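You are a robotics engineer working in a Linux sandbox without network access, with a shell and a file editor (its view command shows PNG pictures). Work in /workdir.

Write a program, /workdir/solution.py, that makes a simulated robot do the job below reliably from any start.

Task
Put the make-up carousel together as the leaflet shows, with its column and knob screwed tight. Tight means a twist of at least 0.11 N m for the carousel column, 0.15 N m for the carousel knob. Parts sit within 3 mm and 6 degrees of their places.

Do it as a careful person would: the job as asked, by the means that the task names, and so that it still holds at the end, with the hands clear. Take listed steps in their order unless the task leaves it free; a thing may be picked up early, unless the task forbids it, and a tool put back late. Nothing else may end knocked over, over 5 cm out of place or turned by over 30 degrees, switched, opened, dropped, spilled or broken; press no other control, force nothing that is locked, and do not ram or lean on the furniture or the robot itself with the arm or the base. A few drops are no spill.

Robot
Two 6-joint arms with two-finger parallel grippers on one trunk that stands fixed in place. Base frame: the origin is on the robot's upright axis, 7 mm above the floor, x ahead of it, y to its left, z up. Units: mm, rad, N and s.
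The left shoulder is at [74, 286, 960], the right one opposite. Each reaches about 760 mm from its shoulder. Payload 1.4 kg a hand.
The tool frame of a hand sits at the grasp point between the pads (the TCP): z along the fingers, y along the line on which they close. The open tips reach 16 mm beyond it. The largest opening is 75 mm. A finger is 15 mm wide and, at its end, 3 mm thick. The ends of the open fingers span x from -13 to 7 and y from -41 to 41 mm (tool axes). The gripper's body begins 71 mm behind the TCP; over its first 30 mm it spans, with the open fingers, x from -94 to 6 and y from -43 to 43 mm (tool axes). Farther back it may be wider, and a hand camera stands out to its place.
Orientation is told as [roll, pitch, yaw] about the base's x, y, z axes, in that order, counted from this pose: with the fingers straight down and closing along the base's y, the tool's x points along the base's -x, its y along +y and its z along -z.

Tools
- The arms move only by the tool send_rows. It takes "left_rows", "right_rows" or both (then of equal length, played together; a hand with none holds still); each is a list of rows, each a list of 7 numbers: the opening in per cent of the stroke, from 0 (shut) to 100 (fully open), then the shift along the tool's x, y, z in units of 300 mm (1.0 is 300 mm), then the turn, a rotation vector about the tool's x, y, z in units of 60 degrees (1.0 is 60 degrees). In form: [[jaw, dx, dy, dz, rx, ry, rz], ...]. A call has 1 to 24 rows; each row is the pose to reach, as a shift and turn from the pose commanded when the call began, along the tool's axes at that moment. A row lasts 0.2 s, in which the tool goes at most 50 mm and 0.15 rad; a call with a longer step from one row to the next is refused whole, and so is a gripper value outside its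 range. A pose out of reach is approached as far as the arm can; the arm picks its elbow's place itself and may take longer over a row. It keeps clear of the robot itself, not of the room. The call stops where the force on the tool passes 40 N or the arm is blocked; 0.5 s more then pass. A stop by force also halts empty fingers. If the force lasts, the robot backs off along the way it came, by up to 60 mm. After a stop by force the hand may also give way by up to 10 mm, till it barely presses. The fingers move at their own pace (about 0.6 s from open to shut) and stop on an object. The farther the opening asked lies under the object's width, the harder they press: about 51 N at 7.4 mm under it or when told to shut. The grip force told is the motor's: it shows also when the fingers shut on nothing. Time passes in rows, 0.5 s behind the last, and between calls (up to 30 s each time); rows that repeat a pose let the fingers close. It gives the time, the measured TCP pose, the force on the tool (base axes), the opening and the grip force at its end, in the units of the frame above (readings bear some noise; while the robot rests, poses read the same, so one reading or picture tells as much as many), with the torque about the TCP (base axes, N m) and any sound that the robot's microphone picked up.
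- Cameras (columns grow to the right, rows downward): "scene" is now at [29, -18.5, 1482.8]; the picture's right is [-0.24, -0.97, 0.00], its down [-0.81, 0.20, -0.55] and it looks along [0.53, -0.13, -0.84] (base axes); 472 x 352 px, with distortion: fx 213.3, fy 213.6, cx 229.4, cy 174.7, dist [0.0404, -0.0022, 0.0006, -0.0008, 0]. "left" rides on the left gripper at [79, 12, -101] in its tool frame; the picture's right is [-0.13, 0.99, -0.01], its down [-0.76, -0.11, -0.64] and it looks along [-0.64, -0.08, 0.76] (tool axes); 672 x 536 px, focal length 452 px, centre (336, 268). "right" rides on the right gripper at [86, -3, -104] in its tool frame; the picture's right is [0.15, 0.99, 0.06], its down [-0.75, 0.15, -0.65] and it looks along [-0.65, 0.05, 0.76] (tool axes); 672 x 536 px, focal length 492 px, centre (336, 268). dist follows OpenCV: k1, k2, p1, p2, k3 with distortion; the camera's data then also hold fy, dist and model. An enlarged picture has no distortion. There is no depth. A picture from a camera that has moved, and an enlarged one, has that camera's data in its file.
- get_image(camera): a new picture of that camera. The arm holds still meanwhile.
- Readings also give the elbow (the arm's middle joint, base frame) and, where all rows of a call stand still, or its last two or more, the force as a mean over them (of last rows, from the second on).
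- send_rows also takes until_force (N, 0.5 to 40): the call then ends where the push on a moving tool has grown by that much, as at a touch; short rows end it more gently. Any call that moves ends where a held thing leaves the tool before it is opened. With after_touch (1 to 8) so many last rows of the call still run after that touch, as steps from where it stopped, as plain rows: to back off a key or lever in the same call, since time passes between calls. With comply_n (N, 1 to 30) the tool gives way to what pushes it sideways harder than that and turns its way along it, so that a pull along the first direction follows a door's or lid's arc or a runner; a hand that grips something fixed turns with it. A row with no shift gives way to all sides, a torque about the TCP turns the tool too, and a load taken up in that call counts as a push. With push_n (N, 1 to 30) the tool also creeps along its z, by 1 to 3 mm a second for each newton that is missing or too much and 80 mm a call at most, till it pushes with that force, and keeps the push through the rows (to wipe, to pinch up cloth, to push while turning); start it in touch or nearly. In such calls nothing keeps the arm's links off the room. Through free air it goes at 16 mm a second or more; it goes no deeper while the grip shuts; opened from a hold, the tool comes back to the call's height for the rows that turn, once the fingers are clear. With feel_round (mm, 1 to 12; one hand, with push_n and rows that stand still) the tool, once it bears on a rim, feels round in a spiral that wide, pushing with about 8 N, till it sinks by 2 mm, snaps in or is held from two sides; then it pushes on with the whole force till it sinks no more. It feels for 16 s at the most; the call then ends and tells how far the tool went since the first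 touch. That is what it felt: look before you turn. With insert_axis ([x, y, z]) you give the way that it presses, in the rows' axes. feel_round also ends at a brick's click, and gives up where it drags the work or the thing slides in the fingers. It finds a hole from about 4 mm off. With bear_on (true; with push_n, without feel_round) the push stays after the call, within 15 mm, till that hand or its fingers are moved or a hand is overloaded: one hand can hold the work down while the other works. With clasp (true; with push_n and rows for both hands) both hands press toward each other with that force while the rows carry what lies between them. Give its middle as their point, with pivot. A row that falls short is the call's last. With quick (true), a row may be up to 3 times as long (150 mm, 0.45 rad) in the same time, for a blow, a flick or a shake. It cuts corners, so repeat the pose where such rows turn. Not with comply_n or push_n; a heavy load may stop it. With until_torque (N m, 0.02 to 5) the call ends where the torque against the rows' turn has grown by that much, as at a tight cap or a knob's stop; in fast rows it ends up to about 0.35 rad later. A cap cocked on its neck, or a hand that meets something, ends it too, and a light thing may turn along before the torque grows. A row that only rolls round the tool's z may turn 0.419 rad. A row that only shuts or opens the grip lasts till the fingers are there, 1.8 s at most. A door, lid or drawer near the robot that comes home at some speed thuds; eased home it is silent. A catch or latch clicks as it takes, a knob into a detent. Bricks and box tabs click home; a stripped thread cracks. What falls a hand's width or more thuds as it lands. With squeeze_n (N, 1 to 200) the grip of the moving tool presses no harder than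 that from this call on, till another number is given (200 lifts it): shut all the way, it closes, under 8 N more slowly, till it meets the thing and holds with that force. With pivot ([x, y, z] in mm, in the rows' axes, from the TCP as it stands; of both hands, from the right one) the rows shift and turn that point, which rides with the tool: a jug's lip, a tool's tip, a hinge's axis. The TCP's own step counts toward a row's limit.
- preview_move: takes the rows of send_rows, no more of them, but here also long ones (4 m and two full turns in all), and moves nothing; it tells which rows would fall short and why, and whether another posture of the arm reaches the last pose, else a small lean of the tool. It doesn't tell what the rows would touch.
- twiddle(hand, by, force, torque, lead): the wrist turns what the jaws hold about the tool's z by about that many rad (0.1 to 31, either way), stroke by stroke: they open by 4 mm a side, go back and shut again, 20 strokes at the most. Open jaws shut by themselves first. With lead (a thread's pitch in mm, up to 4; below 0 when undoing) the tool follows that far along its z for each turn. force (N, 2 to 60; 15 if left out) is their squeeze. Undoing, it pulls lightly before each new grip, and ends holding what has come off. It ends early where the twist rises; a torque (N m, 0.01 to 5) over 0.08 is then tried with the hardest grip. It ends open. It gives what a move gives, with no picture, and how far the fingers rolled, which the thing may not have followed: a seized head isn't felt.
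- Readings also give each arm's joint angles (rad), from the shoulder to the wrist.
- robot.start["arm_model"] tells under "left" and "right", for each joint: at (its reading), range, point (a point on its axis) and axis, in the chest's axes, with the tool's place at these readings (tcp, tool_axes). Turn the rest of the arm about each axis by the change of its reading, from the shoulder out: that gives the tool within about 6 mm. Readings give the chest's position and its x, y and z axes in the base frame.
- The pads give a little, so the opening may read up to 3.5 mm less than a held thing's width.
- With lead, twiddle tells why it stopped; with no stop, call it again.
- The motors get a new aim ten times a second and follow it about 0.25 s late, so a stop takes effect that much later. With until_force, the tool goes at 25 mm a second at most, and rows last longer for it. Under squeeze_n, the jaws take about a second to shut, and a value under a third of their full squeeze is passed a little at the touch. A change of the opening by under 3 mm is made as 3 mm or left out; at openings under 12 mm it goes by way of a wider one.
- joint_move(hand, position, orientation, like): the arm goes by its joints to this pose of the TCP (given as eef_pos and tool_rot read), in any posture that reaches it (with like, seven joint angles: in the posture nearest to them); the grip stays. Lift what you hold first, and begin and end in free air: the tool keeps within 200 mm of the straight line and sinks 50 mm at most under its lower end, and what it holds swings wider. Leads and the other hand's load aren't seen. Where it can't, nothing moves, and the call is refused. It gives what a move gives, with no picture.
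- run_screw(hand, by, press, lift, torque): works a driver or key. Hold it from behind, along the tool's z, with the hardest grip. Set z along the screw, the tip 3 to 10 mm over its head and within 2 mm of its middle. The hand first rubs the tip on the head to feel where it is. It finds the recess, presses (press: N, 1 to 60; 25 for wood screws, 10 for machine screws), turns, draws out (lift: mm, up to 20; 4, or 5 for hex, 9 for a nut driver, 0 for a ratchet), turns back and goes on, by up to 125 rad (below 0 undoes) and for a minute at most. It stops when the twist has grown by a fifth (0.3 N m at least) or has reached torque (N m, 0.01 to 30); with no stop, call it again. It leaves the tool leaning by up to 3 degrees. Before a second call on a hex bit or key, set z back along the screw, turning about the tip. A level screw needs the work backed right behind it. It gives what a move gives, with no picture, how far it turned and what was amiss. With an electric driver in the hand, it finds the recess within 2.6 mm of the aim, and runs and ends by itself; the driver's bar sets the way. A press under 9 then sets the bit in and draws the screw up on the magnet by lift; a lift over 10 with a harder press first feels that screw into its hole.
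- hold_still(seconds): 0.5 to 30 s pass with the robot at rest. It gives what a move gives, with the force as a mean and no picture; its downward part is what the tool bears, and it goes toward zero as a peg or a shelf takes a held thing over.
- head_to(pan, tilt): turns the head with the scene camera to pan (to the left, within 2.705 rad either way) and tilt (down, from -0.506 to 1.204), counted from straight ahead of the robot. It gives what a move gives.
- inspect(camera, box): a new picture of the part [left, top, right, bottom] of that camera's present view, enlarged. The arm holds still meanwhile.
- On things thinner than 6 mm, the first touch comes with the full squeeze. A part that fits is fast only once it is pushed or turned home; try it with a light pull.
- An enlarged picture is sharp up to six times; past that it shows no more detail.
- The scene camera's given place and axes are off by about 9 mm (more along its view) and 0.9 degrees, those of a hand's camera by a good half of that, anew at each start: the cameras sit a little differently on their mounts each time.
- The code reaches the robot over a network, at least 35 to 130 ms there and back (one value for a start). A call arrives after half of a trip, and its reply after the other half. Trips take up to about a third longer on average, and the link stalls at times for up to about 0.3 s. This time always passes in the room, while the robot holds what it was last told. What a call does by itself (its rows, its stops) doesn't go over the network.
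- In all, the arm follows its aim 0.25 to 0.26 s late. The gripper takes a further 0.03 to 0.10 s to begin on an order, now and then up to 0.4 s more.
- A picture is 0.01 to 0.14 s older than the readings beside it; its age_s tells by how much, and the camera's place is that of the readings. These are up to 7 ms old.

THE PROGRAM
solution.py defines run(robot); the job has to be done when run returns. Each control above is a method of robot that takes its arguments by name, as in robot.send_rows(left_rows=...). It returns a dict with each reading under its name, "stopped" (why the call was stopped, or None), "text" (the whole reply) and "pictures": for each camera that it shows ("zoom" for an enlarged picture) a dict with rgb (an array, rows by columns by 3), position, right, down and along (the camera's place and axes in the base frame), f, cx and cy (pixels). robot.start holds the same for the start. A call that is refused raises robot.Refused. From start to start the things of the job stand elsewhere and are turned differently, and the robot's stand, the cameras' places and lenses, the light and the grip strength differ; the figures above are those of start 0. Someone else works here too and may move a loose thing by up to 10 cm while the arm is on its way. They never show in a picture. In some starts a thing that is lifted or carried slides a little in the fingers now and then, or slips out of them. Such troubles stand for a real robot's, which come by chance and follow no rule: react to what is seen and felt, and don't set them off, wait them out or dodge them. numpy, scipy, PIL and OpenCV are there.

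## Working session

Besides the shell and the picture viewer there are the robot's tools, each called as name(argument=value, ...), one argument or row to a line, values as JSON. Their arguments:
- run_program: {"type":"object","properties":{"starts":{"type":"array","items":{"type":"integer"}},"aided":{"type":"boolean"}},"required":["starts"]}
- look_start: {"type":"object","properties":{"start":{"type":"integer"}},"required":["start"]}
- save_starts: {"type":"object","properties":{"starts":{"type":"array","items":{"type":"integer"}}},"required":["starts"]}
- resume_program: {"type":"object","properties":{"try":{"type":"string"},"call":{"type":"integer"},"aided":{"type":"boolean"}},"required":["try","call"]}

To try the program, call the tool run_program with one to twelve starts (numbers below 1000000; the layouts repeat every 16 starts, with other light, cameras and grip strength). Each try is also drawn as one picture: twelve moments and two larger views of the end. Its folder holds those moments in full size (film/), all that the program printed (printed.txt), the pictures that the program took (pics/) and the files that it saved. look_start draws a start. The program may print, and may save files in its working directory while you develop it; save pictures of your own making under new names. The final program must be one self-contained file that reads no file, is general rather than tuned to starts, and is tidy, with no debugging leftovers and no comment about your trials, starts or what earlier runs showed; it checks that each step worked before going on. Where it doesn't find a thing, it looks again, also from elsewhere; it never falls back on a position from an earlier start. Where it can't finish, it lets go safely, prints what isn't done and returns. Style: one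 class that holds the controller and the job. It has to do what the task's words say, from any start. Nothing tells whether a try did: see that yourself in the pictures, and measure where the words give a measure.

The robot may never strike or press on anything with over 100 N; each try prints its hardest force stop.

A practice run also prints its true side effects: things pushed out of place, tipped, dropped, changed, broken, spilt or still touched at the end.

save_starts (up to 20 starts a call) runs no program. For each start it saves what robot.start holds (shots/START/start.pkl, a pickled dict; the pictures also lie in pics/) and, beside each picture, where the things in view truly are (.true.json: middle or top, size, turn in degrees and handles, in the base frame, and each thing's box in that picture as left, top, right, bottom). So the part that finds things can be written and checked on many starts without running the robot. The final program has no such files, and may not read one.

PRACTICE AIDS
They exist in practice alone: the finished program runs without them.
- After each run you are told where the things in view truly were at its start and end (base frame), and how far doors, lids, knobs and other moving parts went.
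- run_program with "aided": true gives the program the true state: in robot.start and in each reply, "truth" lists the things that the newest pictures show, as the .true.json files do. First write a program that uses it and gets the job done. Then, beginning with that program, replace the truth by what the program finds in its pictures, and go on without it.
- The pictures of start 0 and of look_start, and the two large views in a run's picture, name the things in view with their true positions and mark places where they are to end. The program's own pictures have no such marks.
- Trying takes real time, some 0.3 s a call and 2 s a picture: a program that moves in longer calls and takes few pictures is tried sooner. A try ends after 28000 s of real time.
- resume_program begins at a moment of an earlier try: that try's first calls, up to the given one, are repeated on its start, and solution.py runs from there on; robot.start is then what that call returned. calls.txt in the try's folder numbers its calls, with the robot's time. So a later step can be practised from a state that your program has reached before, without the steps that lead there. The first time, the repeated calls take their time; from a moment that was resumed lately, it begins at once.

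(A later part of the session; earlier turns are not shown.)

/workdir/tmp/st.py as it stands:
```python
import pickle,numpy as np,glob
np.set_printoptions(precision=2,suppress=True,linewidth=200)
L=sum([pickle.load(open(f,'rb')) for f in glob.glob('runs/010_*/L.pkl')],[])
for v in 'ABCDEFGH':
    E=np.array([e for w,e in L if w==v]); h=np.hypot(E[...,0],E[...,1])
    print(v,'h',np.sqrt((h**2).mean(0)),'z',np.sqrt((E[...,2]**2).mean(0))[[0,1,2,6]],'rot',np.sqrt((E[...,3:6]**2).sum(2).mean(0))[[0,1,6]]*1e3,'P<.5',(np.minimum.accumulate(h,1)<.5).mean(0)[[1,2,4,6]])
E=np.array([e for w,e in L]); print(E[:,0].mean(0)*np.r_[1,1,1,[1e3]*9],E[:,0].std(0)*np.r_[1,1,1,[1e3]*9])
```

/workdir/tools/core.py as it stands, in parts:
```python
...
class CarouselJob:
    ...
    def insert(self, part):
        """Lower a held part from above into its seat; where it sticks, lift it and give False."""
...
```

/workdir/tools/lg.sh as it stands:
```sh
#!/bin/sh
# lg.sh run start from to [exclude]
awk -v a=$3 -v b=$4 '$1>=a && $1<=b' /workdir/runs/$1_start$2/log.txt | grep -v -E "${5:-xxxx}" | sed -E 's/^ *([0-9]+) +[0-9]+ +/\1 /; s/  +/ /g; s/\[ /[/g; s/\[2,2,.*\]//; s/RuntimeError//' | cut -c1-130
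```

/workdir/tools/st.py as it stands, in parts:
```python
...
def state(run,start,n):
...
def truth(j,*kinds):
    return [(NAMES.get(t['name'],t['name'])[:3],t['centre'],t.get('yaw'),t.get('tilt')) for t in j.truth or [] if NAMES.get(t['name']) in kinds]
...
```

```bash
cd /workdir && sh tools/lg.sh 039 107 420 520 | head -70
```

```text
420 look H div*80
420 bring_over divider #1 52.90
421 insert divider
422 look r 1.0 low65 div61 div*60 div53 col60 upp68 hol45
423 look H div*78 low69
424 settled 0 [0.1 1. 0.9] 0.3d lag [-0. -1. -3.] room 0.53
425 look r 0.7 low64 div60 div*59 div56 col62 upp66
426 look H div*74 low68
431 settled 4 [0. 0.5 -0.5] 0.3d lag [-0. -2. -1.] room 0.56
439 offset insert [-0.4 0. 1.1 0.2 -0.2 -0. ]
439 offset insert [-0.4 0. 1.1 0.2 -0.2 -0. ]
439 let_go divider [533.4 -91.9 30.2] [1,1,3,0.04,0.04,0.04] lower tier
444 look r 0.2 low69 div63 div65 div53 col60 upp68 hol44
444 check_seat divider right 0
444 offset sits [0. 0. -0.1 -0.6 -0. 0.1]
444 CHECKPOINT lay_on ('divider',) True cpu 29
444 lay_on column
444 take column #1
444 tow column
444 reach_for right column [-6.8 6.5 5.8] 62
446 look r 2.8 col57
450 settled 2 [-0.6 -1.7 -4.6] 0.9d lag [3. -0. 8.] room 0.14
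451 look r 1.8 col62
454 settled 2 [0.8 0.6 0.6] 0.3d lag [-1. -3. -4.] room 0.10
456 jaw 0.0 7.4
460 survey
467 look H low72 div64 div72 div60 div65 div60 div71 col!22 upp74 kno73 cup71 cup75 cup69 hol53
467 found column [0, 1] 1s (0, [770.0, -50.0, 16.0], 0.02, False)
467 tow column
467 search column
470 look r 0.2 low69 div53 div61 div55 div50 div53 hol53
472 look r 0.8 upp70 kno57 hol49
474 look r 0.2 low63 div84 div51 div55 upp73 hol53
474 found column [0, 1] 1s (0, [770.0, -51.0, 16.0], 0.01, True)
474 RAISE ('the column is out of reach')
474 PRINT Trouble: the column is out of reach.
474 recover
474 survey
481 look H low72 div64 div72 div65 div64 div60 div72 col71 upp73 kno73 cup72 cup75 cup70 hol53
481 lay_on column
481 take column #1
481 examine column
482 look H col72(7.5,7d) cup75
483 look H col70(3.8,1d) cup77
483 tow column
483 reach_for right column [-4.9 8.7 0.5] 42
485 look r 1.7 col57(4.8,1d)
490 settled 3 [0.2 0.1 -3. ] 0.3d lag [0. -2. 2.] room 0.04
491 look r 1.5 col63(1.7,1d)
496 settled 4 [-0.3 -0.2 3.2] 0.3d lag [-5. -4. -10.] room 0.05
498 jaw 0.0 2.9
502 survey
510 look H low72 div64 div72 div65 div64 div60 div73 col!21 upp74 kno73 cup72 cup75 cup69 hol53
510 found column [0, 1, 2] 1s (0, [783.0, -43.0, 15.0], -0.01, True)
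510 examine column
511 look H col68(9.1,10d) cup78
512 look H col63(6.1,1d) cup76
512 tow column
512 search column
515 look r 0.3 low68 div59 div56 div53 div51 div53 hol53
515 found column [0, 1, 2] 0s
517 look r 0.6 upp71 kno59 hol51
517 found column [0, 1, 2] 0s
519 look r 0.2 low63 div80 div49 div48 upp72 hol55
519 found column [0, 1, 2] 1s (0, [782.0, -44.0, 16.0], 0.01, True)
519 RAISE ('the column is out of reach')
519 PRINT Trouble: the column is out of reach.
519 recover
519 survey
```

```bash
cd /workdir && cat src/e_handling.py
```

```text
    # ------------------------------------------------------------ getting to know the scene

    def loose(self):
        return [part for part in self.known() if not (part.arm or part.fitted or part is self.holder)]

    def survey(self):
        """Clear the view of the table, check the loose parts and search for lost ones."""
        for arm in self.arms:
            self.park(arm)
        view = self.overview = self.table_view()
        self.look(view)
        self.find_carousel(view)
        self.forget_missing(view)
        self.map_table(view)
        self.find_all(view)
        self.map_table(view)

    def viewpoints(self, arm, point, distance=250):
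        """The hand poses, in free air, from which its camera looks at a point."""
        yaw, tilt, roll = np.multiply(grid(range(0, 360, 15), range(-45, 20, 15), (-25, 0, 25)), DEG)
        poses = (shift(*point) @ turn("z", yaw) @ turn("x", roll) @ TOOL_DOWN @ turn("y", -tilt)
                 @ shift(*-arm.mount[:3] @ (0, 0, distance, 1)))
        return poses[np.isfinite(self.approach_costs(arm, poses, STROKE, away=-40 * ABOVE))]

    def calibrate(self, arm):
        """Learn an arm's errors from pictures of its fingers, and of the parts in many postures."""
        points = sorted((self.middle(part) for part in self.known() if part.kind != "divider"),
                        key=lambda point: length(point[:2] - arm.base[:2, 3]))
        poses = np.vstack([self.viewpoints(arm, point, 280) for point in points[:5]])
        elbows = self.joints_at(arm, poses)[:, 2]
        poses = poses[elbows >= min(np.median(elbows), 0.9)]
        joints = self.joints_at(arm, poses) * (2, 1, 1, 1, 1.5, 0.7)
        novelty = 9 - length(joints - joints.mean(0))
        for opening in (STROKE * share for share in (0.15, 0.5, 1, 1, 1, 1)):
            chosen = novelty.argmax()
            novelty = np.minimum(novelty, length(joints - joints[chosen]))
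            changed, arm.jaw = arm.jaw != opening, opening
            self.travel(arm, poses[chosen])
            view = self.hand_view(arm)
            if changed:
                self.observe_fingers(view)
            self.look(view)
        self.park(arm)

    def reach_to(self, points):
        """How far points lie from each arm's upright axis."""
        return np.array([length(points[..., :2] - arm.base[:2, 3]) for arm in self.arms])

    def nearest_arm(self, part):
        return self.arms[self.reach_to(self.middle(part)).argmin()]

    def room_beside(self, part, points):
        """How far spots on the table lie from a part."""
        middle = self.middle(part)
        if self.where(part)[2, 2] > 0.7 and len(part.shape.tubes):
            return length(points[:, :2] - middle[:2]) - part.shape.radius * self.scale
        return self.distance(part, points * (1, 1, 0) + middle * UP)

    def choose_spot(self):
        """Choose where to build: on the table, near both arms, with few parts in the way."""
        x, y = grid(np.arange(370, 600, 8), np.arange(-240, 200, 8))
        spots = np.c_[x, y, 0 * x]
        radius = self.lower.shape.radius * self.scale
        reach = self.reach_to(spots)
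        cost = (reach[1] + 0.6 * reach[0] + 2 * np.maximum(reach.max(0) - 560, 0)
                + 30 * np.maximum(radius - 12 - on_map(self.table_room, spots), 0)
                + 30 * np.maximum(radius + 15 - on_map(self.free_room, spots), 0))
        for part in self.known():
            if part is not self.foot:
                overlap = np.maximum(radius + 15 - self.room_beside(part, spots), 0)
                cost += 30 * overlap if part.kind in ("holder", "divider") else 25 * (overlap > 0)
        return spots[cost.argmin()]

    def room_for(self, part, spots, ignored=(), standing=False):
        """How much bare table would be left round a part at each of the spots."""
        room = np.min([on_map(self.table_room, spots), on_map(self.free_room, spots),
                       ball_gaps(np.c_[spots[:, :2], 0 * spots[:, :2]], self.reserved)]
                      + [self.room_beside(other, spots) for other in self.known()
                         if other not in (part, *ignored)], 0)
        return room - max(part.shape.radius, part.shape.height / (4 if standing else 2)) * self.scale

    def free_spots(self, part, standing=False):
        """A few bare spots that a part fits on: handy for either arm, and for both."""
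        x, y = grid(np.arange(320, 700, 10), np.arange(-500, 500, 10))
        spots = np.c_[x, y, 0 * x]
        room = self.room_for(part, spots, (), standing)
        cost = 2 * np.maximum(50 - room, 0) + 100 * np.maximum(12 - room, 0)
        reach = abs(self.reach_to(spots) - 400)
        return spots[[(cost + way).argmin() for way in (*reach, reach.max(0))]]

    # ------------------------------------------------------------ handling

    def resting_places(self, part):
        """Poses in which a part can be left on the table for a while."""
        places = shift(*self.free_spots(part).T)
        if part.shape.colour == "gold" or (part.kind == "cup" and self.where(part)[2, 2] < 0.7):
            lying = places[:, None] @ self.rest_poses(part, TOPPLED if part.kind == "cup" else USUAL)[::4]
            places = np.r_[places, shift(*self.free_spots(part, True).T), lying.reshape(-1, 4, 4)]
        return places

    def grips_here(self, part):
        """The grips of the first style that gets at a part where it is, and their costs."""
        for rank, style in enumerate(STYLES[part.kind]):
            grips = self.grips(part, style)
            costs = self.grip_costs(part, self.where(part)[None], grips)[:, 0] + 8 * rank
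            if np.isfinite(costs.min()):
                break
        return grips, costs

    def take(self, part, goals):
        """Get hold of a part so that it can be set at one of the goals.

        A part out of reach is dragged nearer. Where no grip serves both ends, the
        part is first set down on the table in a handier way; a divider, which
        wouldn't stand there, is passed to the other hand.
        """
        for _ in range(7):
            if not part.arm:
                self.fetch(part, goals)
            elif np.isfinite(self.placings(part, goals)[1].min()):
                return
            elif part.kind == "divider":
                self.hand_over(part, goals)
            else:
                self.set_down(part, self.resting_places(part))
        raise RuntimeError(f"no grip brings the {part.kind} to its place")

    def fetch(self, part, goals):
        """Pick a part up for one of the goals, or else move it so that this can be done."""
        if part.doubted:
            self.examine(part)
        grips, here = self.grips_here(part)
        if np.isinf(here.min()):
            return self.tow(part)
        onward = there = self.grip_costs(part, goals, grips).min((1, 3))
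        if part.kind == "divider":
            return self.pick(part, grips, here + np.minimum(there, 9)[..., None])
        rests = self.resting_places(part)
        between = self.grip_costs(part, rests, grips).min(3)
        for _ in range(3):
            ahead = (between + onward[:, None]).min((0, 2)) + REGRASP_COST
            onward = np.minimum(there, (between + ahead[:, None]).min(1))
        costs = (between + here.min(2)[:, None]).min((0, 2)) + ahead
        if (here.min(2) + there).min() < costs.min():
            return self.pick(part, grips, here + there[..., None])
        if np.isinf(costs.min()):
            return self.tow(part)
        self.pick(part, grips, here + between[:, costs.argmin(), :, None])
        return self.set_down(part, rests[ahead < ahead[costs.argmin()] + 0.5])

    def views_of(self, part, arm):
        """Views of a part: from the head, then from a hand's camera on ever new sides."""
        yield self.head_view(self.middle(part))
        poses = self.viewpoints(arm, self.middle(part))
        eyes, novelty = (poses @ arm.mount)[:, :3, 3], np.inf
        for _ in range(min(3, len(poses))):
            novelty = np.minimum(novelty, length(eyes - (self.hand(arm) @ arm.mount)[:3, 3]))
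            arm.jaw = STROKE
            self.travel(arm, poses[(novelty + eyes[:, 2]).argmax()])
            yield self.hand_view(arm)
        self.park(arm)
        yield self.head_view(self.middle(part))

    def examine(self, part):
        """Look from several sides at a part whose pose is in doubt; it may even lie on a foreign thing."""
        arm = self.nearest_arm(part)
        self.park(self.other(arm))
        if part.kind != "divider" and self.doubts(part):
            self.loosen(part, (15, 15, 12, 0.08, 0.08, 0.05))
        seen = []
        for view in self.views_of(part, arm):
            self.look(view)
            seen.append(part.seen)
            if part.seen and part.kind == "divider":
                self.observe_top(view, part)
        part.marked, part.doubted = True, False
        if seen.count(True) <= seen.count(False) + 2 * (part.way == PROPPED):
            self.distrust(part)
            raise RuntimeError(f"the {part.kind} isn't as it seemed")

    def distrust(self, part):
        """Give up the place of a part that may have been mistaken, and search anew."""
        self.mistakes.append((part.kind, self.middle(part)))
        self.lose(part)
        self.search(part.kind)

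    def towing_hand(self, part, step, ignored):
        """The best arm, hand pose and opening for dragging or pushing a part by a step, if any."""
        middle, pose = self.middle(part), self.where(part)
        frame = pose @ turn("z", np.arctan2(step[1], step[0]) - heading(pose))
        rear = ((middle - apply(pose, np.vstack(part.shape.pieces) * self.scale)) @ unit(step)).max()
        holds = [(apply(frame, self.scale * np.array([point]))[0], opening)
                 for *point, opening in TOWS.get(part.kind, ())]
        holds.append((np.r_[middle[:2], max(0.7 * middle[2], 9)] - (rear + 14) * unit(step), 0))
        yaw, tilt, roll = np.multiply(grid(range(-40, 41, 10), np.r_[0:30:10, 30:71:2],
                                           range(-105, 106, 15)), DEG)
        plans = []
        for arm, (point, opening) in itertools.product(self.arms, holds):
            x, y = middle[:2] - arm.base[:2, 3]
            hands = (shift(*point) @ turn("z", np.arctan2(y, x) + yaw) @ TOOL_DOWN @ turn("y", -tilt)
                     @ turn("z", roll) @ shift(z=-11.5))
            askew = (hands[:, :3, 1] @ pose[:3, 2]) ** 2 + hands[:, 2, 1] ** 2
            costs = self.approach_costs(arm, hands, opening, (self.other(arm), *ignored)) + askew
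            good = np.isfinite(costs)
            for share in (0.3, 0.6, 1):
                costs[good] += 0.3 * self.pose_costs(arm, shift(*share * step) @ hands[good], opening,
                                                     (self.other(arm), part, *ignored))
            plans.append((costs.min() + 3 * (point is holds[-1][0]), arm, hands[costs.argmin()], opening))
        best = min(plans, key=lambda plan: plan[0])
        return best[1:] if np.isfinite(best[0]) else None

    def plan_tow(self, part):
        """A step that brings a part nearer or into the open; its lane, and the hand that does it."""
        middle = self.middle(part)
        steps = (spins(24)[:, None] @ shift([45, 70, 95]))[..., :3, 3].reshape(-1, 3)
        handy = [other for other in self.movable(part) if self.reach_to(self.middle(other)).min() < 570]
        now, cleared = (sum(3 * np.maximum(10 - self.room_for(part, middle + share * steps, ignored), 0)
                            for share in (0.5, 1)) for ignored in ((), handy))
        costs = (np.maximum(self.reach_to(middle + steps).min(0), 450) + np.minimum(now, cleared + 55)
                 + 0.3 * np.maximum(60 - self.room_for(part, middle + steps, handy), 0))
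        for k in np.argsort(costs)[:16]:
            lane = np.c_[middle + np.outer((0.5, 1), steps[k]), [part.shape.radius * self.scale + 15] * 2]
            lane = lane[:2 * (now[k] > cleared[k] + 55)]
            plan = self.towing_hand(part, steps[k], self.standing_in(lane, part))
            if plan:
                return steps[k], lane, *plan
        self.distrust(part)
        raise RuntimeError(f"the {part.kind} is out of reach")

    def tow(self, part):
        step, lane, arm, hand, opening = self.plan_tow(part)
        grip = inverse(self.where(part)) @ hand
        self.clear_ground(lane, part)
        self.park(self.other(arm))
        self.reach_for(arm, part, grip, opening)
        self.nudge(arm, -8 * UP)
        self.set_jaw(arm, 0, 12)
        self.move(arm, shift(*step) @ self.hand(arm), 5)
        self.put(part, shift(*step) @ self.where(part), 2 * NUDGED)
        self.back_off(arm, opening)
        self.survey()
        if part.pose is None:
            raise RuntimeError(f"the {part.kind} was lost from sight")

    def pick(self, part, grips, costs):
        """Pick a part up with the cheapest arm and grip."""
        side, way, spin = np.unravel_index(costs.argmin(), costs.shape)
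        arm, style, grip = self.arms[side], grips.style, grips.poses[way, spin]
        square = grips.poses[way, spin - spin % len(style.rolls)]
        self.park(self.other(arm))
        part.doubted = part.kind == "divider" or self.mishaps > 1
        self.reach_for(arm, part, grip, self.opening_for(style))
        if spin % len(style.rolls):
            self.swing_up(arm, part, grip @ inverse(square))
        self.close_on(arm, part, square, style)
        hand = self.hand(arm)
        for height, pace in ((8, 3), (20, 4), (RISE, 12)):
            self.move(arm, shift(z=height) @ hand, pace)
        self.check_hold(part)
        if part.kind == "divider" and style is not OVER_TOP[0]:
            self.present(part)

    def swing_up(self, arm, part, change):
        """Raise a leaning divider about its far edge, till it is in line with the fingers round it."""
        before = self.middle(part)
        self.put(part, self.where(part) @ change, SLIPPED, arm=arm, frame=self.hand(arm))
        self.set_jaw(arm, 0, 2)
        self.nudge(arm, 2.4 * (before - self.middle(part)))

    def reach_for(self, arm, part, grip, opening, away=RISE * ABOVE):
        """Bring the open fingers round a part, watching it on the way."""
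        planned = self.where(part)
        arm.jaw = STROKE
        self.travel(arm, backed_off(planned @ grip, away))
        for share in (0.45, 0):
            self.look(self.hand_view(arm))
            self.confirm(part)
            pose = backed_off(self.where(part) @ grip, share * away)
            if length((self.where(part) - planned)[:3, 3]) > 15 or self.shortfall(arm, pose) > 5:
                raise RuntimeError(f"the {part.kind} has moved")
            if share:
                self.set_jaw(arm, opening)
            self.move(arm, pose, 10)
            self.settle(arm, pose, 0.8 if part.kind == "divider" else 1.5)
            if length((pose - self.hand(arm))[:3, 3]) > 8 + 10 * share:
                raise RuntimeError(f"the fingers don't get to the {part.kind}")

    def close_on(self, arm, part, grip, style):
        """Shut the fingers on a part, which centres it between them."""
        if style is EDGE_TO_EDGE:
            self.nudge(arm, -7 * UP)
        # Shutting slowly spares the holder a jolt, which would topple the other dividers.
        if part.kind == "divider":
            self.set_jaw(arm, 0, 2)
        self.set_jaw(arm, 0, style.squeeze)
        width = style.width * self.scale
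        if not 0.85 * width - 1.6 < arm.opening < 1.1 * width + 3:
            raise RuntimeError(f"the fingers missed the {part.kind}")
        hand, pose = self.hand(arm), self.where(part)
        closing, centre = (pose @ grip)[:3, [1, 3]].T
        across = hand[:3, 1] * (hand[:3, 1] @ (hand[:3, 3] - centre))
        self.put(part, shift(*across) @ swing(closing, hand[:3, 1], centre) @ pose,
                 (0.7, 0.25, 0.7, 0.015, 0.03, 0.01), arm=arm, frame=hand, kept=(1, 0, 1, 0, 1, 0))
        part.style, part.doubted = style, False

    def still_held(self, part):
        return part.arm.opening > 0.5 * part.style.width - 0.6

    def check_hold(self, part, carrier=None, slip=0.1):
        """See that a part still sits in the fingers, and how; and how it stands to its carrier."""
        if not self.still_held(part):
            raise RuntimeError(f"the {part.kind} slipped out of the fingers")
        self.loosen(part, slip * SLIPPED, self.hand(part.arm))
        self.look(self.hand_view(part.arm))
        part_seen, carrier_seen = part.seen, carrier and carrier.seen
        self.look(self.head_view(self.middle(part)), [part, carrier] if carrier else [part])
        if carrier and carrier.seen is False and not carrier_seen:
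            raise RuntimeError(f"the {carrier.kind} isn't where it should be")
        if carrier and {part_seen, part.seen} - {None} == {False} and part.kind != "divider":
            raise RuntimeError(f"the {part.kind} has shifted in the fingers")

    def poses_in_air(self, part, *points):
        """Poses of a part, turned every way, with its middle at one of the points."""
        turns = np.tile(np.eye(4), (1500, 1, 1))
        turns[:, :3, :3] = Rotation.from_quat(self.random.normal(size=(1500, 4))).as_matrix()
        return (shift(*np.transpose(points))[:, None] @ turns
                @ shift(z=-part.shape.height / 2)).reshape(-1, 4, 4)

    def present(self, part):
        """Turn a held divider's face to the head camera, to see how it sits in the fingers."""
        arm, eye = part.arm, self.locate_camera(self.overview)[0][:3, 3]
        point = np.array([420, 230 * arm.side, 170])
        poses = self.poses_in_air(part, point)
        hands = poses @ inverse(part.pose)
        costs = (self.pose_costs(arm, hands, arm.opening)
                 + 0.5 * length(turn_vector(inverse(self.hand(arm)) @ hands)))
        balls = self.moving_balls(arm, arm.opening)
        for k in np.flatnonzero(np.isfinite(costs)):
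            hidden = hidden_by_balls(move_balls(hands[k], balls), apply(poses[k], part.shape.inside), eye)
            costs[k] += 8 * hidden.mean() - 5 * min(abs(poses[k, :3, 1] @ unit(eye - point)), 0.7)
        self.travel(arm, hands[costs.argmin()])
        self.loosen(part, SLIPPED, self.hand(arm))
        view = self.head_view(point)
        if self.observe(view, part):
            self.observe_top(view, part)

    def plan_hand_over(self, part, goals):
        """Where to hold a divider out, and the grip and style in which the other hand takes it."""
        giver, taker = part.arm, self.other(part.arm)
        holding = move_balls(inverse(part.pose), self.moving_balls(giver, self.opening_for(part.style)))

        def apart(grip, opening):
            return ball_gaps(move_balls(grip, self.moving_balls(taker, opening)), holding).min()

        options, plans = [], []
        for style in (*OVER_TOP[:2], OVER_SIDE):
            grips = self.grips(part, style)
            there = self.grip_costs(part, goals, grips)[int(taker.side < 0)].min((0, 2))
            for way, spin in np.ndindex(grips.poses.shape[:2]):
                grip = grips.poses[way, spin]
                gap = min(apart(grip, self.opening_for(style)),
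                          apart(backed_off(grip, RISE * ALONG), STROKE) - ARMS_APART)
                # A grip that doesn't serve the goals should leave the top free for the next.
                if gap > 3:
                    options.append((min(there[way], 9 + grip[2, 3] / 20) + 10 / gap, grip, style))
        poses = self.poses_in_air(part, (400, 0, 230), (400, -90, 230), (400, 90, 230))
        giving = self.approach_costs(giver, poses @ inverse(part.pose), STROKE, (taker,), RISE * ALONG)
        poses, giving = poses[np.isfinite(giving)], giving[np.isfinite(giving)]
        for cost, grip, style in sorted(options, key=lambda option: option[0])[:30]:
            costs = giving + self.approach_costs(taker, poses @ grip, STROKE, (giver, part), RISE * ALONG)
            if np.isfinite(costs.min()):
                plans.append((cost + costs.min(), poses[costs.argmin()], grip, style))
        if not plans:
            raise RuntimeError("the divider can't be passed to the other hand")
        return min(plans, key=lambda plan: plan[0])[1:]

    def hand_over(self, part, goals):
        giver, taker, opening = part.arm, self.other(part.arm), self.opening_for(part.style)
        pose, grip, style = self.plan_hand_over(part, goals)
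        self.travel(giver, pose @ inverse(part.pose))
        self.reach_for(taker, part, grip, self.opening_for(style), RISE * ALONG)
        self.close_on(taker, part, grip, style)
        self.back_off(giver, opening, RISE * ALONG)
        self.park(giver)
        self.present(part)

    def placings(self, part, goals):
        """All poses that put a held part at one of the goals, and how awkward each is."""
        goals = (goals[:, None] @ part.style.spins).reshape(-1, 4, 4)
        hands = shift(z=3) @ goals @ inverse(part.pose)
        return goals, self.holding_costs(part, goals, hands) + self.approach_costs(
            part.arm, hands, self.opening_for(part.style), away=(RISE - 6) * ABOVE)

    def bring_over(self, part, goals, height):
        """Carry a held part to above the handiest of the goals; gives that goal."""
        goals, costs = self.placings(part, goals)
        if np.isinf(costs.min()):
            raise RuntimeError(f"the {part.kind} can't be put in place as it is held")
        self.travel(part.arm, shift(z=height) @ goals[costs.argmin()] @ inverse(part.pose))
        return goals[costs.argmin()]

    def steer(self, part, pose, tolerance=None, pace=10):
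        """Move a held part to a pose; with a tolerance, till its origin is that near."""
        self.move(part.arm, pose @ inverse(part.pose), pace)
        if tolerance:
            self.settle(part.arm, pose @ inverse(part.pose), tolerance, pose[:3, 3])

    def back_off(self, arm, opening, away=(RISE - 5) * ABOVE):
        """Stop pushing, open the fingers so far and draw them away."""
        self.relax(arm)
        self.set_jaw(arm, opening)
        self.move(arm, backed_off(self.hand(arm), away), 10)

    def let_go(self, part, pose, spreads, parent=None):
        """Take the hand from a part that is to stay at about this pose, and look at it."""
        arm = part.arm
        self.put(part, pose, spreads, parent)
        self.back_off(arm, self.opening_for(part.style))
        self.set_jaw(arm, STROKE)
        self.look(self.hand_view(arm))

    def set_down(self, part, goals):
        """Set a held part on the table, at one of the goals or a little short of it."""
        for _ in range(2):
            if np.isinf(self.placings(part, goals)[1].min()):
                goals = shift(*10 * unit(part.arm.base[:2, 3] - goals[:, :2, 3]).T) @ goals
        goal = self.bring_over(part, goals, RISE)
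        self.check_hold(part)
        self.steer(part, shift(z=8) @ goal, 3)
        self.steer(part, shift(z=-8) @ goal, pace=3)
        pose = shift(*(self.where(part) - goal)[:2, 3]) @ goal
        self.let_go(part, pose, (2, 2, 0.1, 0.003, 0.003, 0.03))

    def set_aside(self, part):
        """Move a part to a bare spot, resting as it does now."""
        pose = shift(*-self.middle(part)[:2]) @ self.where(part)
        turns = spins(8 if pose[2, 2] < 0.7 or part.shape.fold > 1 else 1)
        goals = (shift(*self.free_spots(part).T)[:, None] @ turns @ pose).reshape(-1, 4, 4)
        self.take(part, goals)
        self.set_down(part, goals)

    def movable(self, but=None):
        """The parts that may be set aside when they are in the way."""
        return [part for part in self.loose() if part.kind != "divider" and part is not but]

    def standing_in(self, balls, but=None):
        """The movable parts that stand in or under some balls."""
        return [part for part in self.movable(but)
                if len(balls) and (self.room_beside(part, balls[:, :3]) < balls[:, 3]).any()]

    def clear_ground(self, balls, but=None):
        """Set aside what stands in or under some balls."""
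        for part in self.standing_in(balls, but):
            self.reserved = np.r_[self.reserved[:1], balls * (1, 1, 0, 1)]
            self.set_aside(part)
        self.reserved = self.reserved[:1]
```

```bash
cd /workdir && cat tools/ov.sh tools/st.py | cut -c1-200; ls runs/039_start100 | head -30; ls runs/039_start100/pics | sed -n '1,3p'; ls runs/039_start100/pics | wc -l; sed -n '708,713p' runs/039_start100/calls.txt | cut -c1-300
```

```text
#!/bin/bash
# ov.sh run start cols width calls...   (tiles are width x 0.78 width)
python - "$@" <<'P'
import sys,cv2,numpy as np
r,s,c,w=sys.argv[1:5]; c=int(c); w=int(w); ims=[]
for n in sys.argv[5:]:
    i=cv2.resize(cv2.imread(f'/workdir/runs/{r}_start{s}/o{int(n):04d}.jpg'),(w,int(w*.78)),interpolation=cv2.INTER_AREA); cv2.putText(i,n,(4,16),0,.6,(255,255,0),2); ims.append(i)
while len(ims)%c: ims.append(ims[0]*0)
cv2.imwrite('/workdir/tmp/a.png',np.vstack([np.hstack(ims[k:k+c]) for k in range(0,len(ims),c)]))
P
import sys; sys.path.insert(0,'/workdir/tools')
from off import *
import glob
def state(run,start,n):
    d,v,parts=pickle.load(open(f'/workdir/runs/{run:03d}_start{start}/v{n:04d}.pkl','rb'))
    j=CarouselJob.__new__(CarouselJob)
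    cps=sorted(int(f.split('cp')[-1][:-4]) for f in glob.glob(f'/workdir/runs/{run:03d}_start{start}/cp*.pkl'))
    if cps: vars(j).update(pickle.load(open(f'/workdir/runs/{run:03d}_start{start}/cp{([c for c in cps if c<=n] or cps[:1])[-1]}.pkl','rb'))[1])
    j.mistakes=[]; vars(j).update(d); v.image=cv2.imdecode(v.image,1).astype(np.float32)
    for p in j.parts: p.shape=SHAPES[p.kind]; p.way=getattr(p,'way',0)
    if v.size[0]>1000: j.overview=v
    return j,v
def tw(T): return np.r_[T[:3,3],turn_vector(T)/DEG].round(1)
def truth(j,*kinds):
    return [(NAMES.get(t['name'],t['name'])[:3],t['centre'],t.get('yaw'),t.get('tilt')) for t in j.truth or [] if NAMES.get(t['name']) in kinds]
def cp(run,start,word):
    """the job at the last checkpoint whose line holds word"""
    d=f'/workdir/runs/{run:03d}_start{start}'; L=[l for l in open(d+'/log.txt') if 'CHECKPOINT' in l and word in l]
    if not L: return None
    j=CarouselJob.__new__(CarouselJob); j.n,v=pickle.load(open(f'{d}/cp{int(L[-1].split()[0])}.pkl','rb')); j.mistakes=[]; vars(j).update(v); j.mishaps=0
    for p in j.parts:
        p.shape=SHAPES[p.kind]; p.style=STYLES.get(p.kind,[0])[0]; p.doubted=getattr(p,'doubted',False)
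    return j
_cp=cp
def cp(run,start,word):
    j=_cp(run,start,word)
    if j and not hasattr(j,'reserved') and j.spot is not None: j.reserved=np.r_[j.spot,94*j.scale+10][None]
    return j
calls.txt
cp116.pkl
cp149.pkl
cp185.pkl
cp242.pkl
cp286.pkl
cp340.pkl
cp384.pkl
cp420.pkl
cp458.pkl
cp47.pkl
cp545.pkl
cp655.pkl
cp692.pkl
cp892.pkl
cp899.pkl
film
film.png
log.txt
o0009.jpg
o0011.jpg
o0014.jpg
o0017.jpg
o0019.jpg
o0022.jpg
o0025.jpg
o0028.jpg
o0030.jpg
o0033.jpg
o0035.jpg
000_left.json
000_left.png
000_right.json
554
708 894.5 s send_rows
709 894.6 s get_image
710 894.9 s inspect
711 896.9 s send_rows
712 897.8 s send_rows
713 901.6 s send_rows
```

View /workdir/runs/039_start100/film.png

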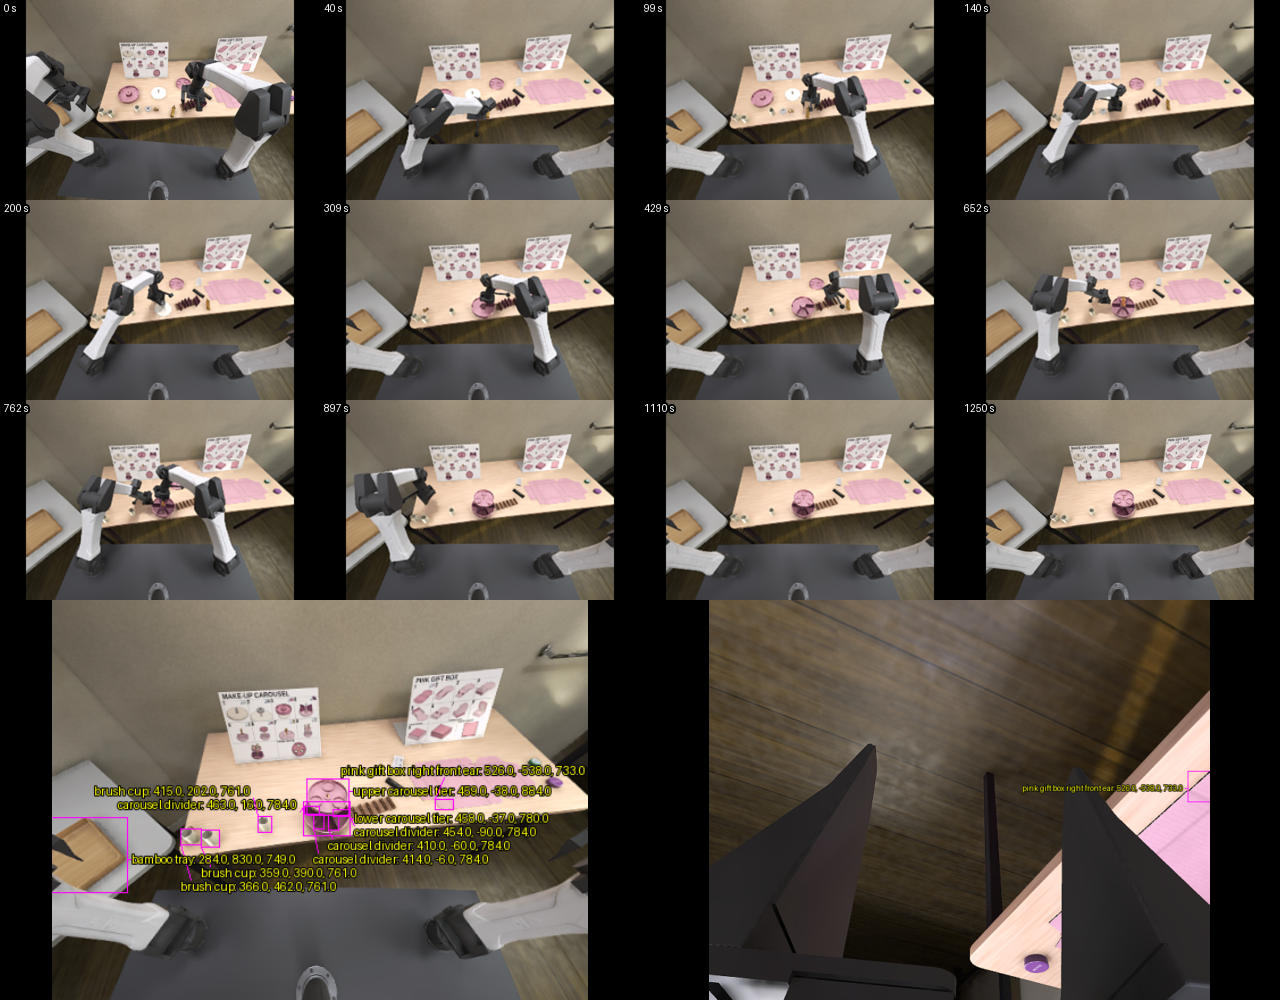

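```bash
cd /workdir && bash tools/ov.sh 039 100 3 520 709 710 719 742 745 748 && python - <<'P'
import sys; sys.path.insert(0,'/workdir/tools')
from st import *
for n in (703,709,710,719,742,745,748):
    j,v=state(39,100,n); print(n,truth(j,'knob','cup'))
P
grep -a -E "^ *711 " runs/039_start100/log.txt | cut -c1-400
```

```text
703 [('cup', [415.0, 202.0, 761.0], 166.0, 0), ('cup', [359.0, 390.0, 761.0], -112.0, 0), ('cup', [370.0, 458.0, 761.0], -2.0, 0), ('kno', [444.0, 418.0, 745.0], -142.0, 90)]
709 [('cup', [415.0, 202.0, 761.0], 166.0, 0), ('cup', [359.0, 390.0, 761.0], -112.0, 0), ('cup', [370.0, 458.0, 761.0], -2.0, 0), ('kno', [446.0, 419.0, 810.0], -142.0, 90)]
710 [('cup', [415.0, 202.0, 761.0], 166.0, 0), ('cup', [359.0, 390.0, 761.0], -112.0, 0), ('cup', [370.0, 458.0, 761.0], -2.0, 0), ('kno', [446.0, 419.0, 810.0], -142.0, 90)]
719 [('cup', [415.0, 202.0, 761.0], 166.0, 0), ('cup', [359.0, 390.0, 761.0], -112.0, 0), ('cup', [366.0, 462.0, 761.0], 32.0, 0), ('kno', [395.0, 490.0, 745.0], -157.0, 90)]
742 [('cup', [415.0, 202.0, 761.0], 166.0, 0), ('cup', [359.0, 390.0, 761.0], -112.0, 0), ('cup', [366.0, 462.0, 761.0], 32.0, 0), ('kno', [395.0, 490.0, 745.0], -157.0, 90)]
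745 [('cup', [415.0, 202.0, 761.0], 166.0, 0), ('cup', [359.0, 390.0, 761.0], -112.0, 0), ('cup', [366.0, 462.0, 761.0], 32.0, 0), ('kno', [395.0, 490.0, 745.0], -157.0, 90)]
748 [('cup', [415.0, 202.0, 761.0], 166.0, 0), ('cup', [359.0, 390.0, 761.0], -112.0, 0), ('cup', [366.0, 462.0, 761.0], 32.0, 0), ('kno', [395.0, 490.0, 745.0], -157.0, 90)]
 711  897     RAISE RuntimeError('the left arm was stopped: stopped in row 4 (left hand): the held thing left the tool; the commanded pose is now the measured one')
 711  897 PRINT Trouble: the left arm was stopped: stopped in row 4 (left hand): the held thing left the tool; the commanded pose is now the measured one.
 711  897 recover
```

View /workdir/tmp/a.png

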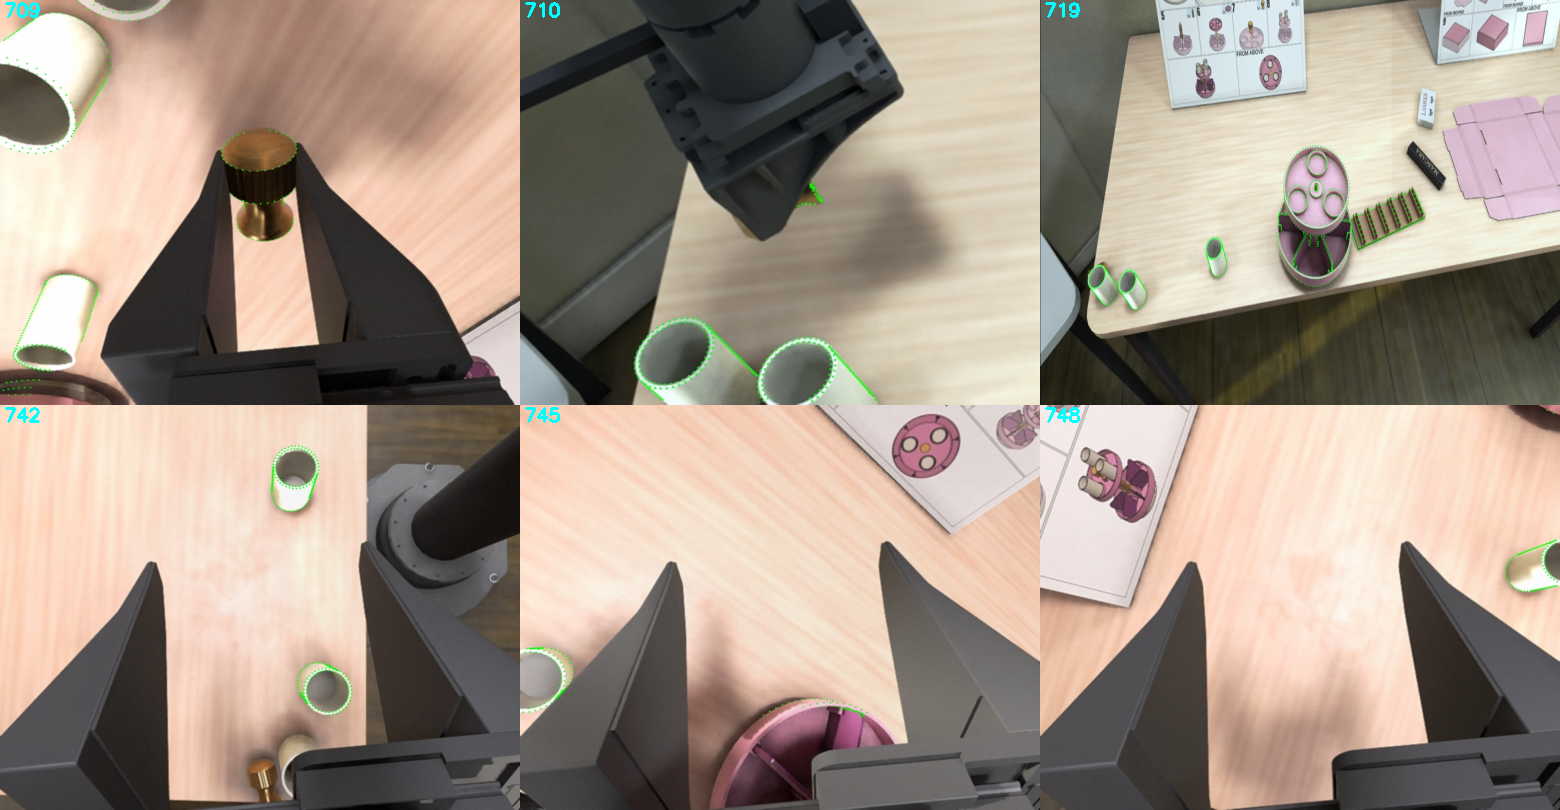

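```bash
cd /workdir && grep -n "def " src/c_estimate.py | cut -c1-120
```

```text
27:    def __init__(self, robot):
48:    def scale(self):
51:    def add_states(self, spreads):
58:    def make_arm(self, name, side):
69:    def note(self, reply):
76:    def note_pose(self, arm, read):
90:    def floor(self):
96:    def corrected(self, pose, slopes, slot):
102:    def locate_hand(self, arm):
112:    def locate_camera(self, view):
119:    def locate_carrier(self, part):
126:    def locate(self, part):
130:    def where(self, part):
133:    def hand(self, arm):
136:    def loosen(self, part, spreads, frame=None):
143:    def middle(self, part):
146:    def put(self, part, pose, spreads, parent=None, arm=None, frame=None, kept=(0,) * 6):
163:    def spread(self, slopes, blur):
166:    def update(self, fit):
177:    def known(self):
180:    def of_kind(self, kind):
183:    def lose(self, part):
187:    def in_holder(self, part):
190:    def robot_balls(self, arm):
197:    def view_from(self, picture, arm=None):
206:    def hand_view(self, arm):
209:    def in_sight(self, view, part, pose, seen, points):
231:    def visible_edges(self, view, part, pose, seen):
237:    def fit(self, view, part, sighted=False):
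262:    def surprise(self, fit):
268:    def freedom(self, part):
277:    def observe(self, view, part):
306:    def look(self, view, parts=None):
310:        def clearness(part):
328:    def snapshot(self):
331:    def revert(self, snapshot):
336:    def unsettle(self, arm, amount):
340:    def observe_fingers(self, view):
363:    def enlarged(self, bearing, focal):
375:    def head_view(self, point):
380:    def table_view(self):
394:    def view_colours(self, view):
401:    def map_table(self, view):
418:    def rest_poses(self, part, way):
436:    def likely_poses(self, view, part, rests, colours, fresh):
466:    def silhouettes(self, view, parts, margin=1):
478:    def unexplained(self, view, ignored=()):
481:    def supports(self, part, way):
488:    def let_fall(self, view, part, pose):
497:    def sightings(self, view, part, way, colours):
507:    def looks_right(self, view, part, seen, colours):
509:        def share(colour, points):
525:    def overlaps(self, part):
532:    def distance(self, part, points):
537:    def doubts(self, part):
541:    def try_out(self, view, part, way, pose, colours):
563:    def find(self, view, kind, ways, earlier=()):
584:    def find_all(self, view):
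599:    def forget_missing(self, view):
608:    def find_carousel(self, view):
619:        def match(pose):
628:    def find_holder(self, view):
653:    def observe_top(self, view, part):
666:    def observe_turn(self, view, part):
```

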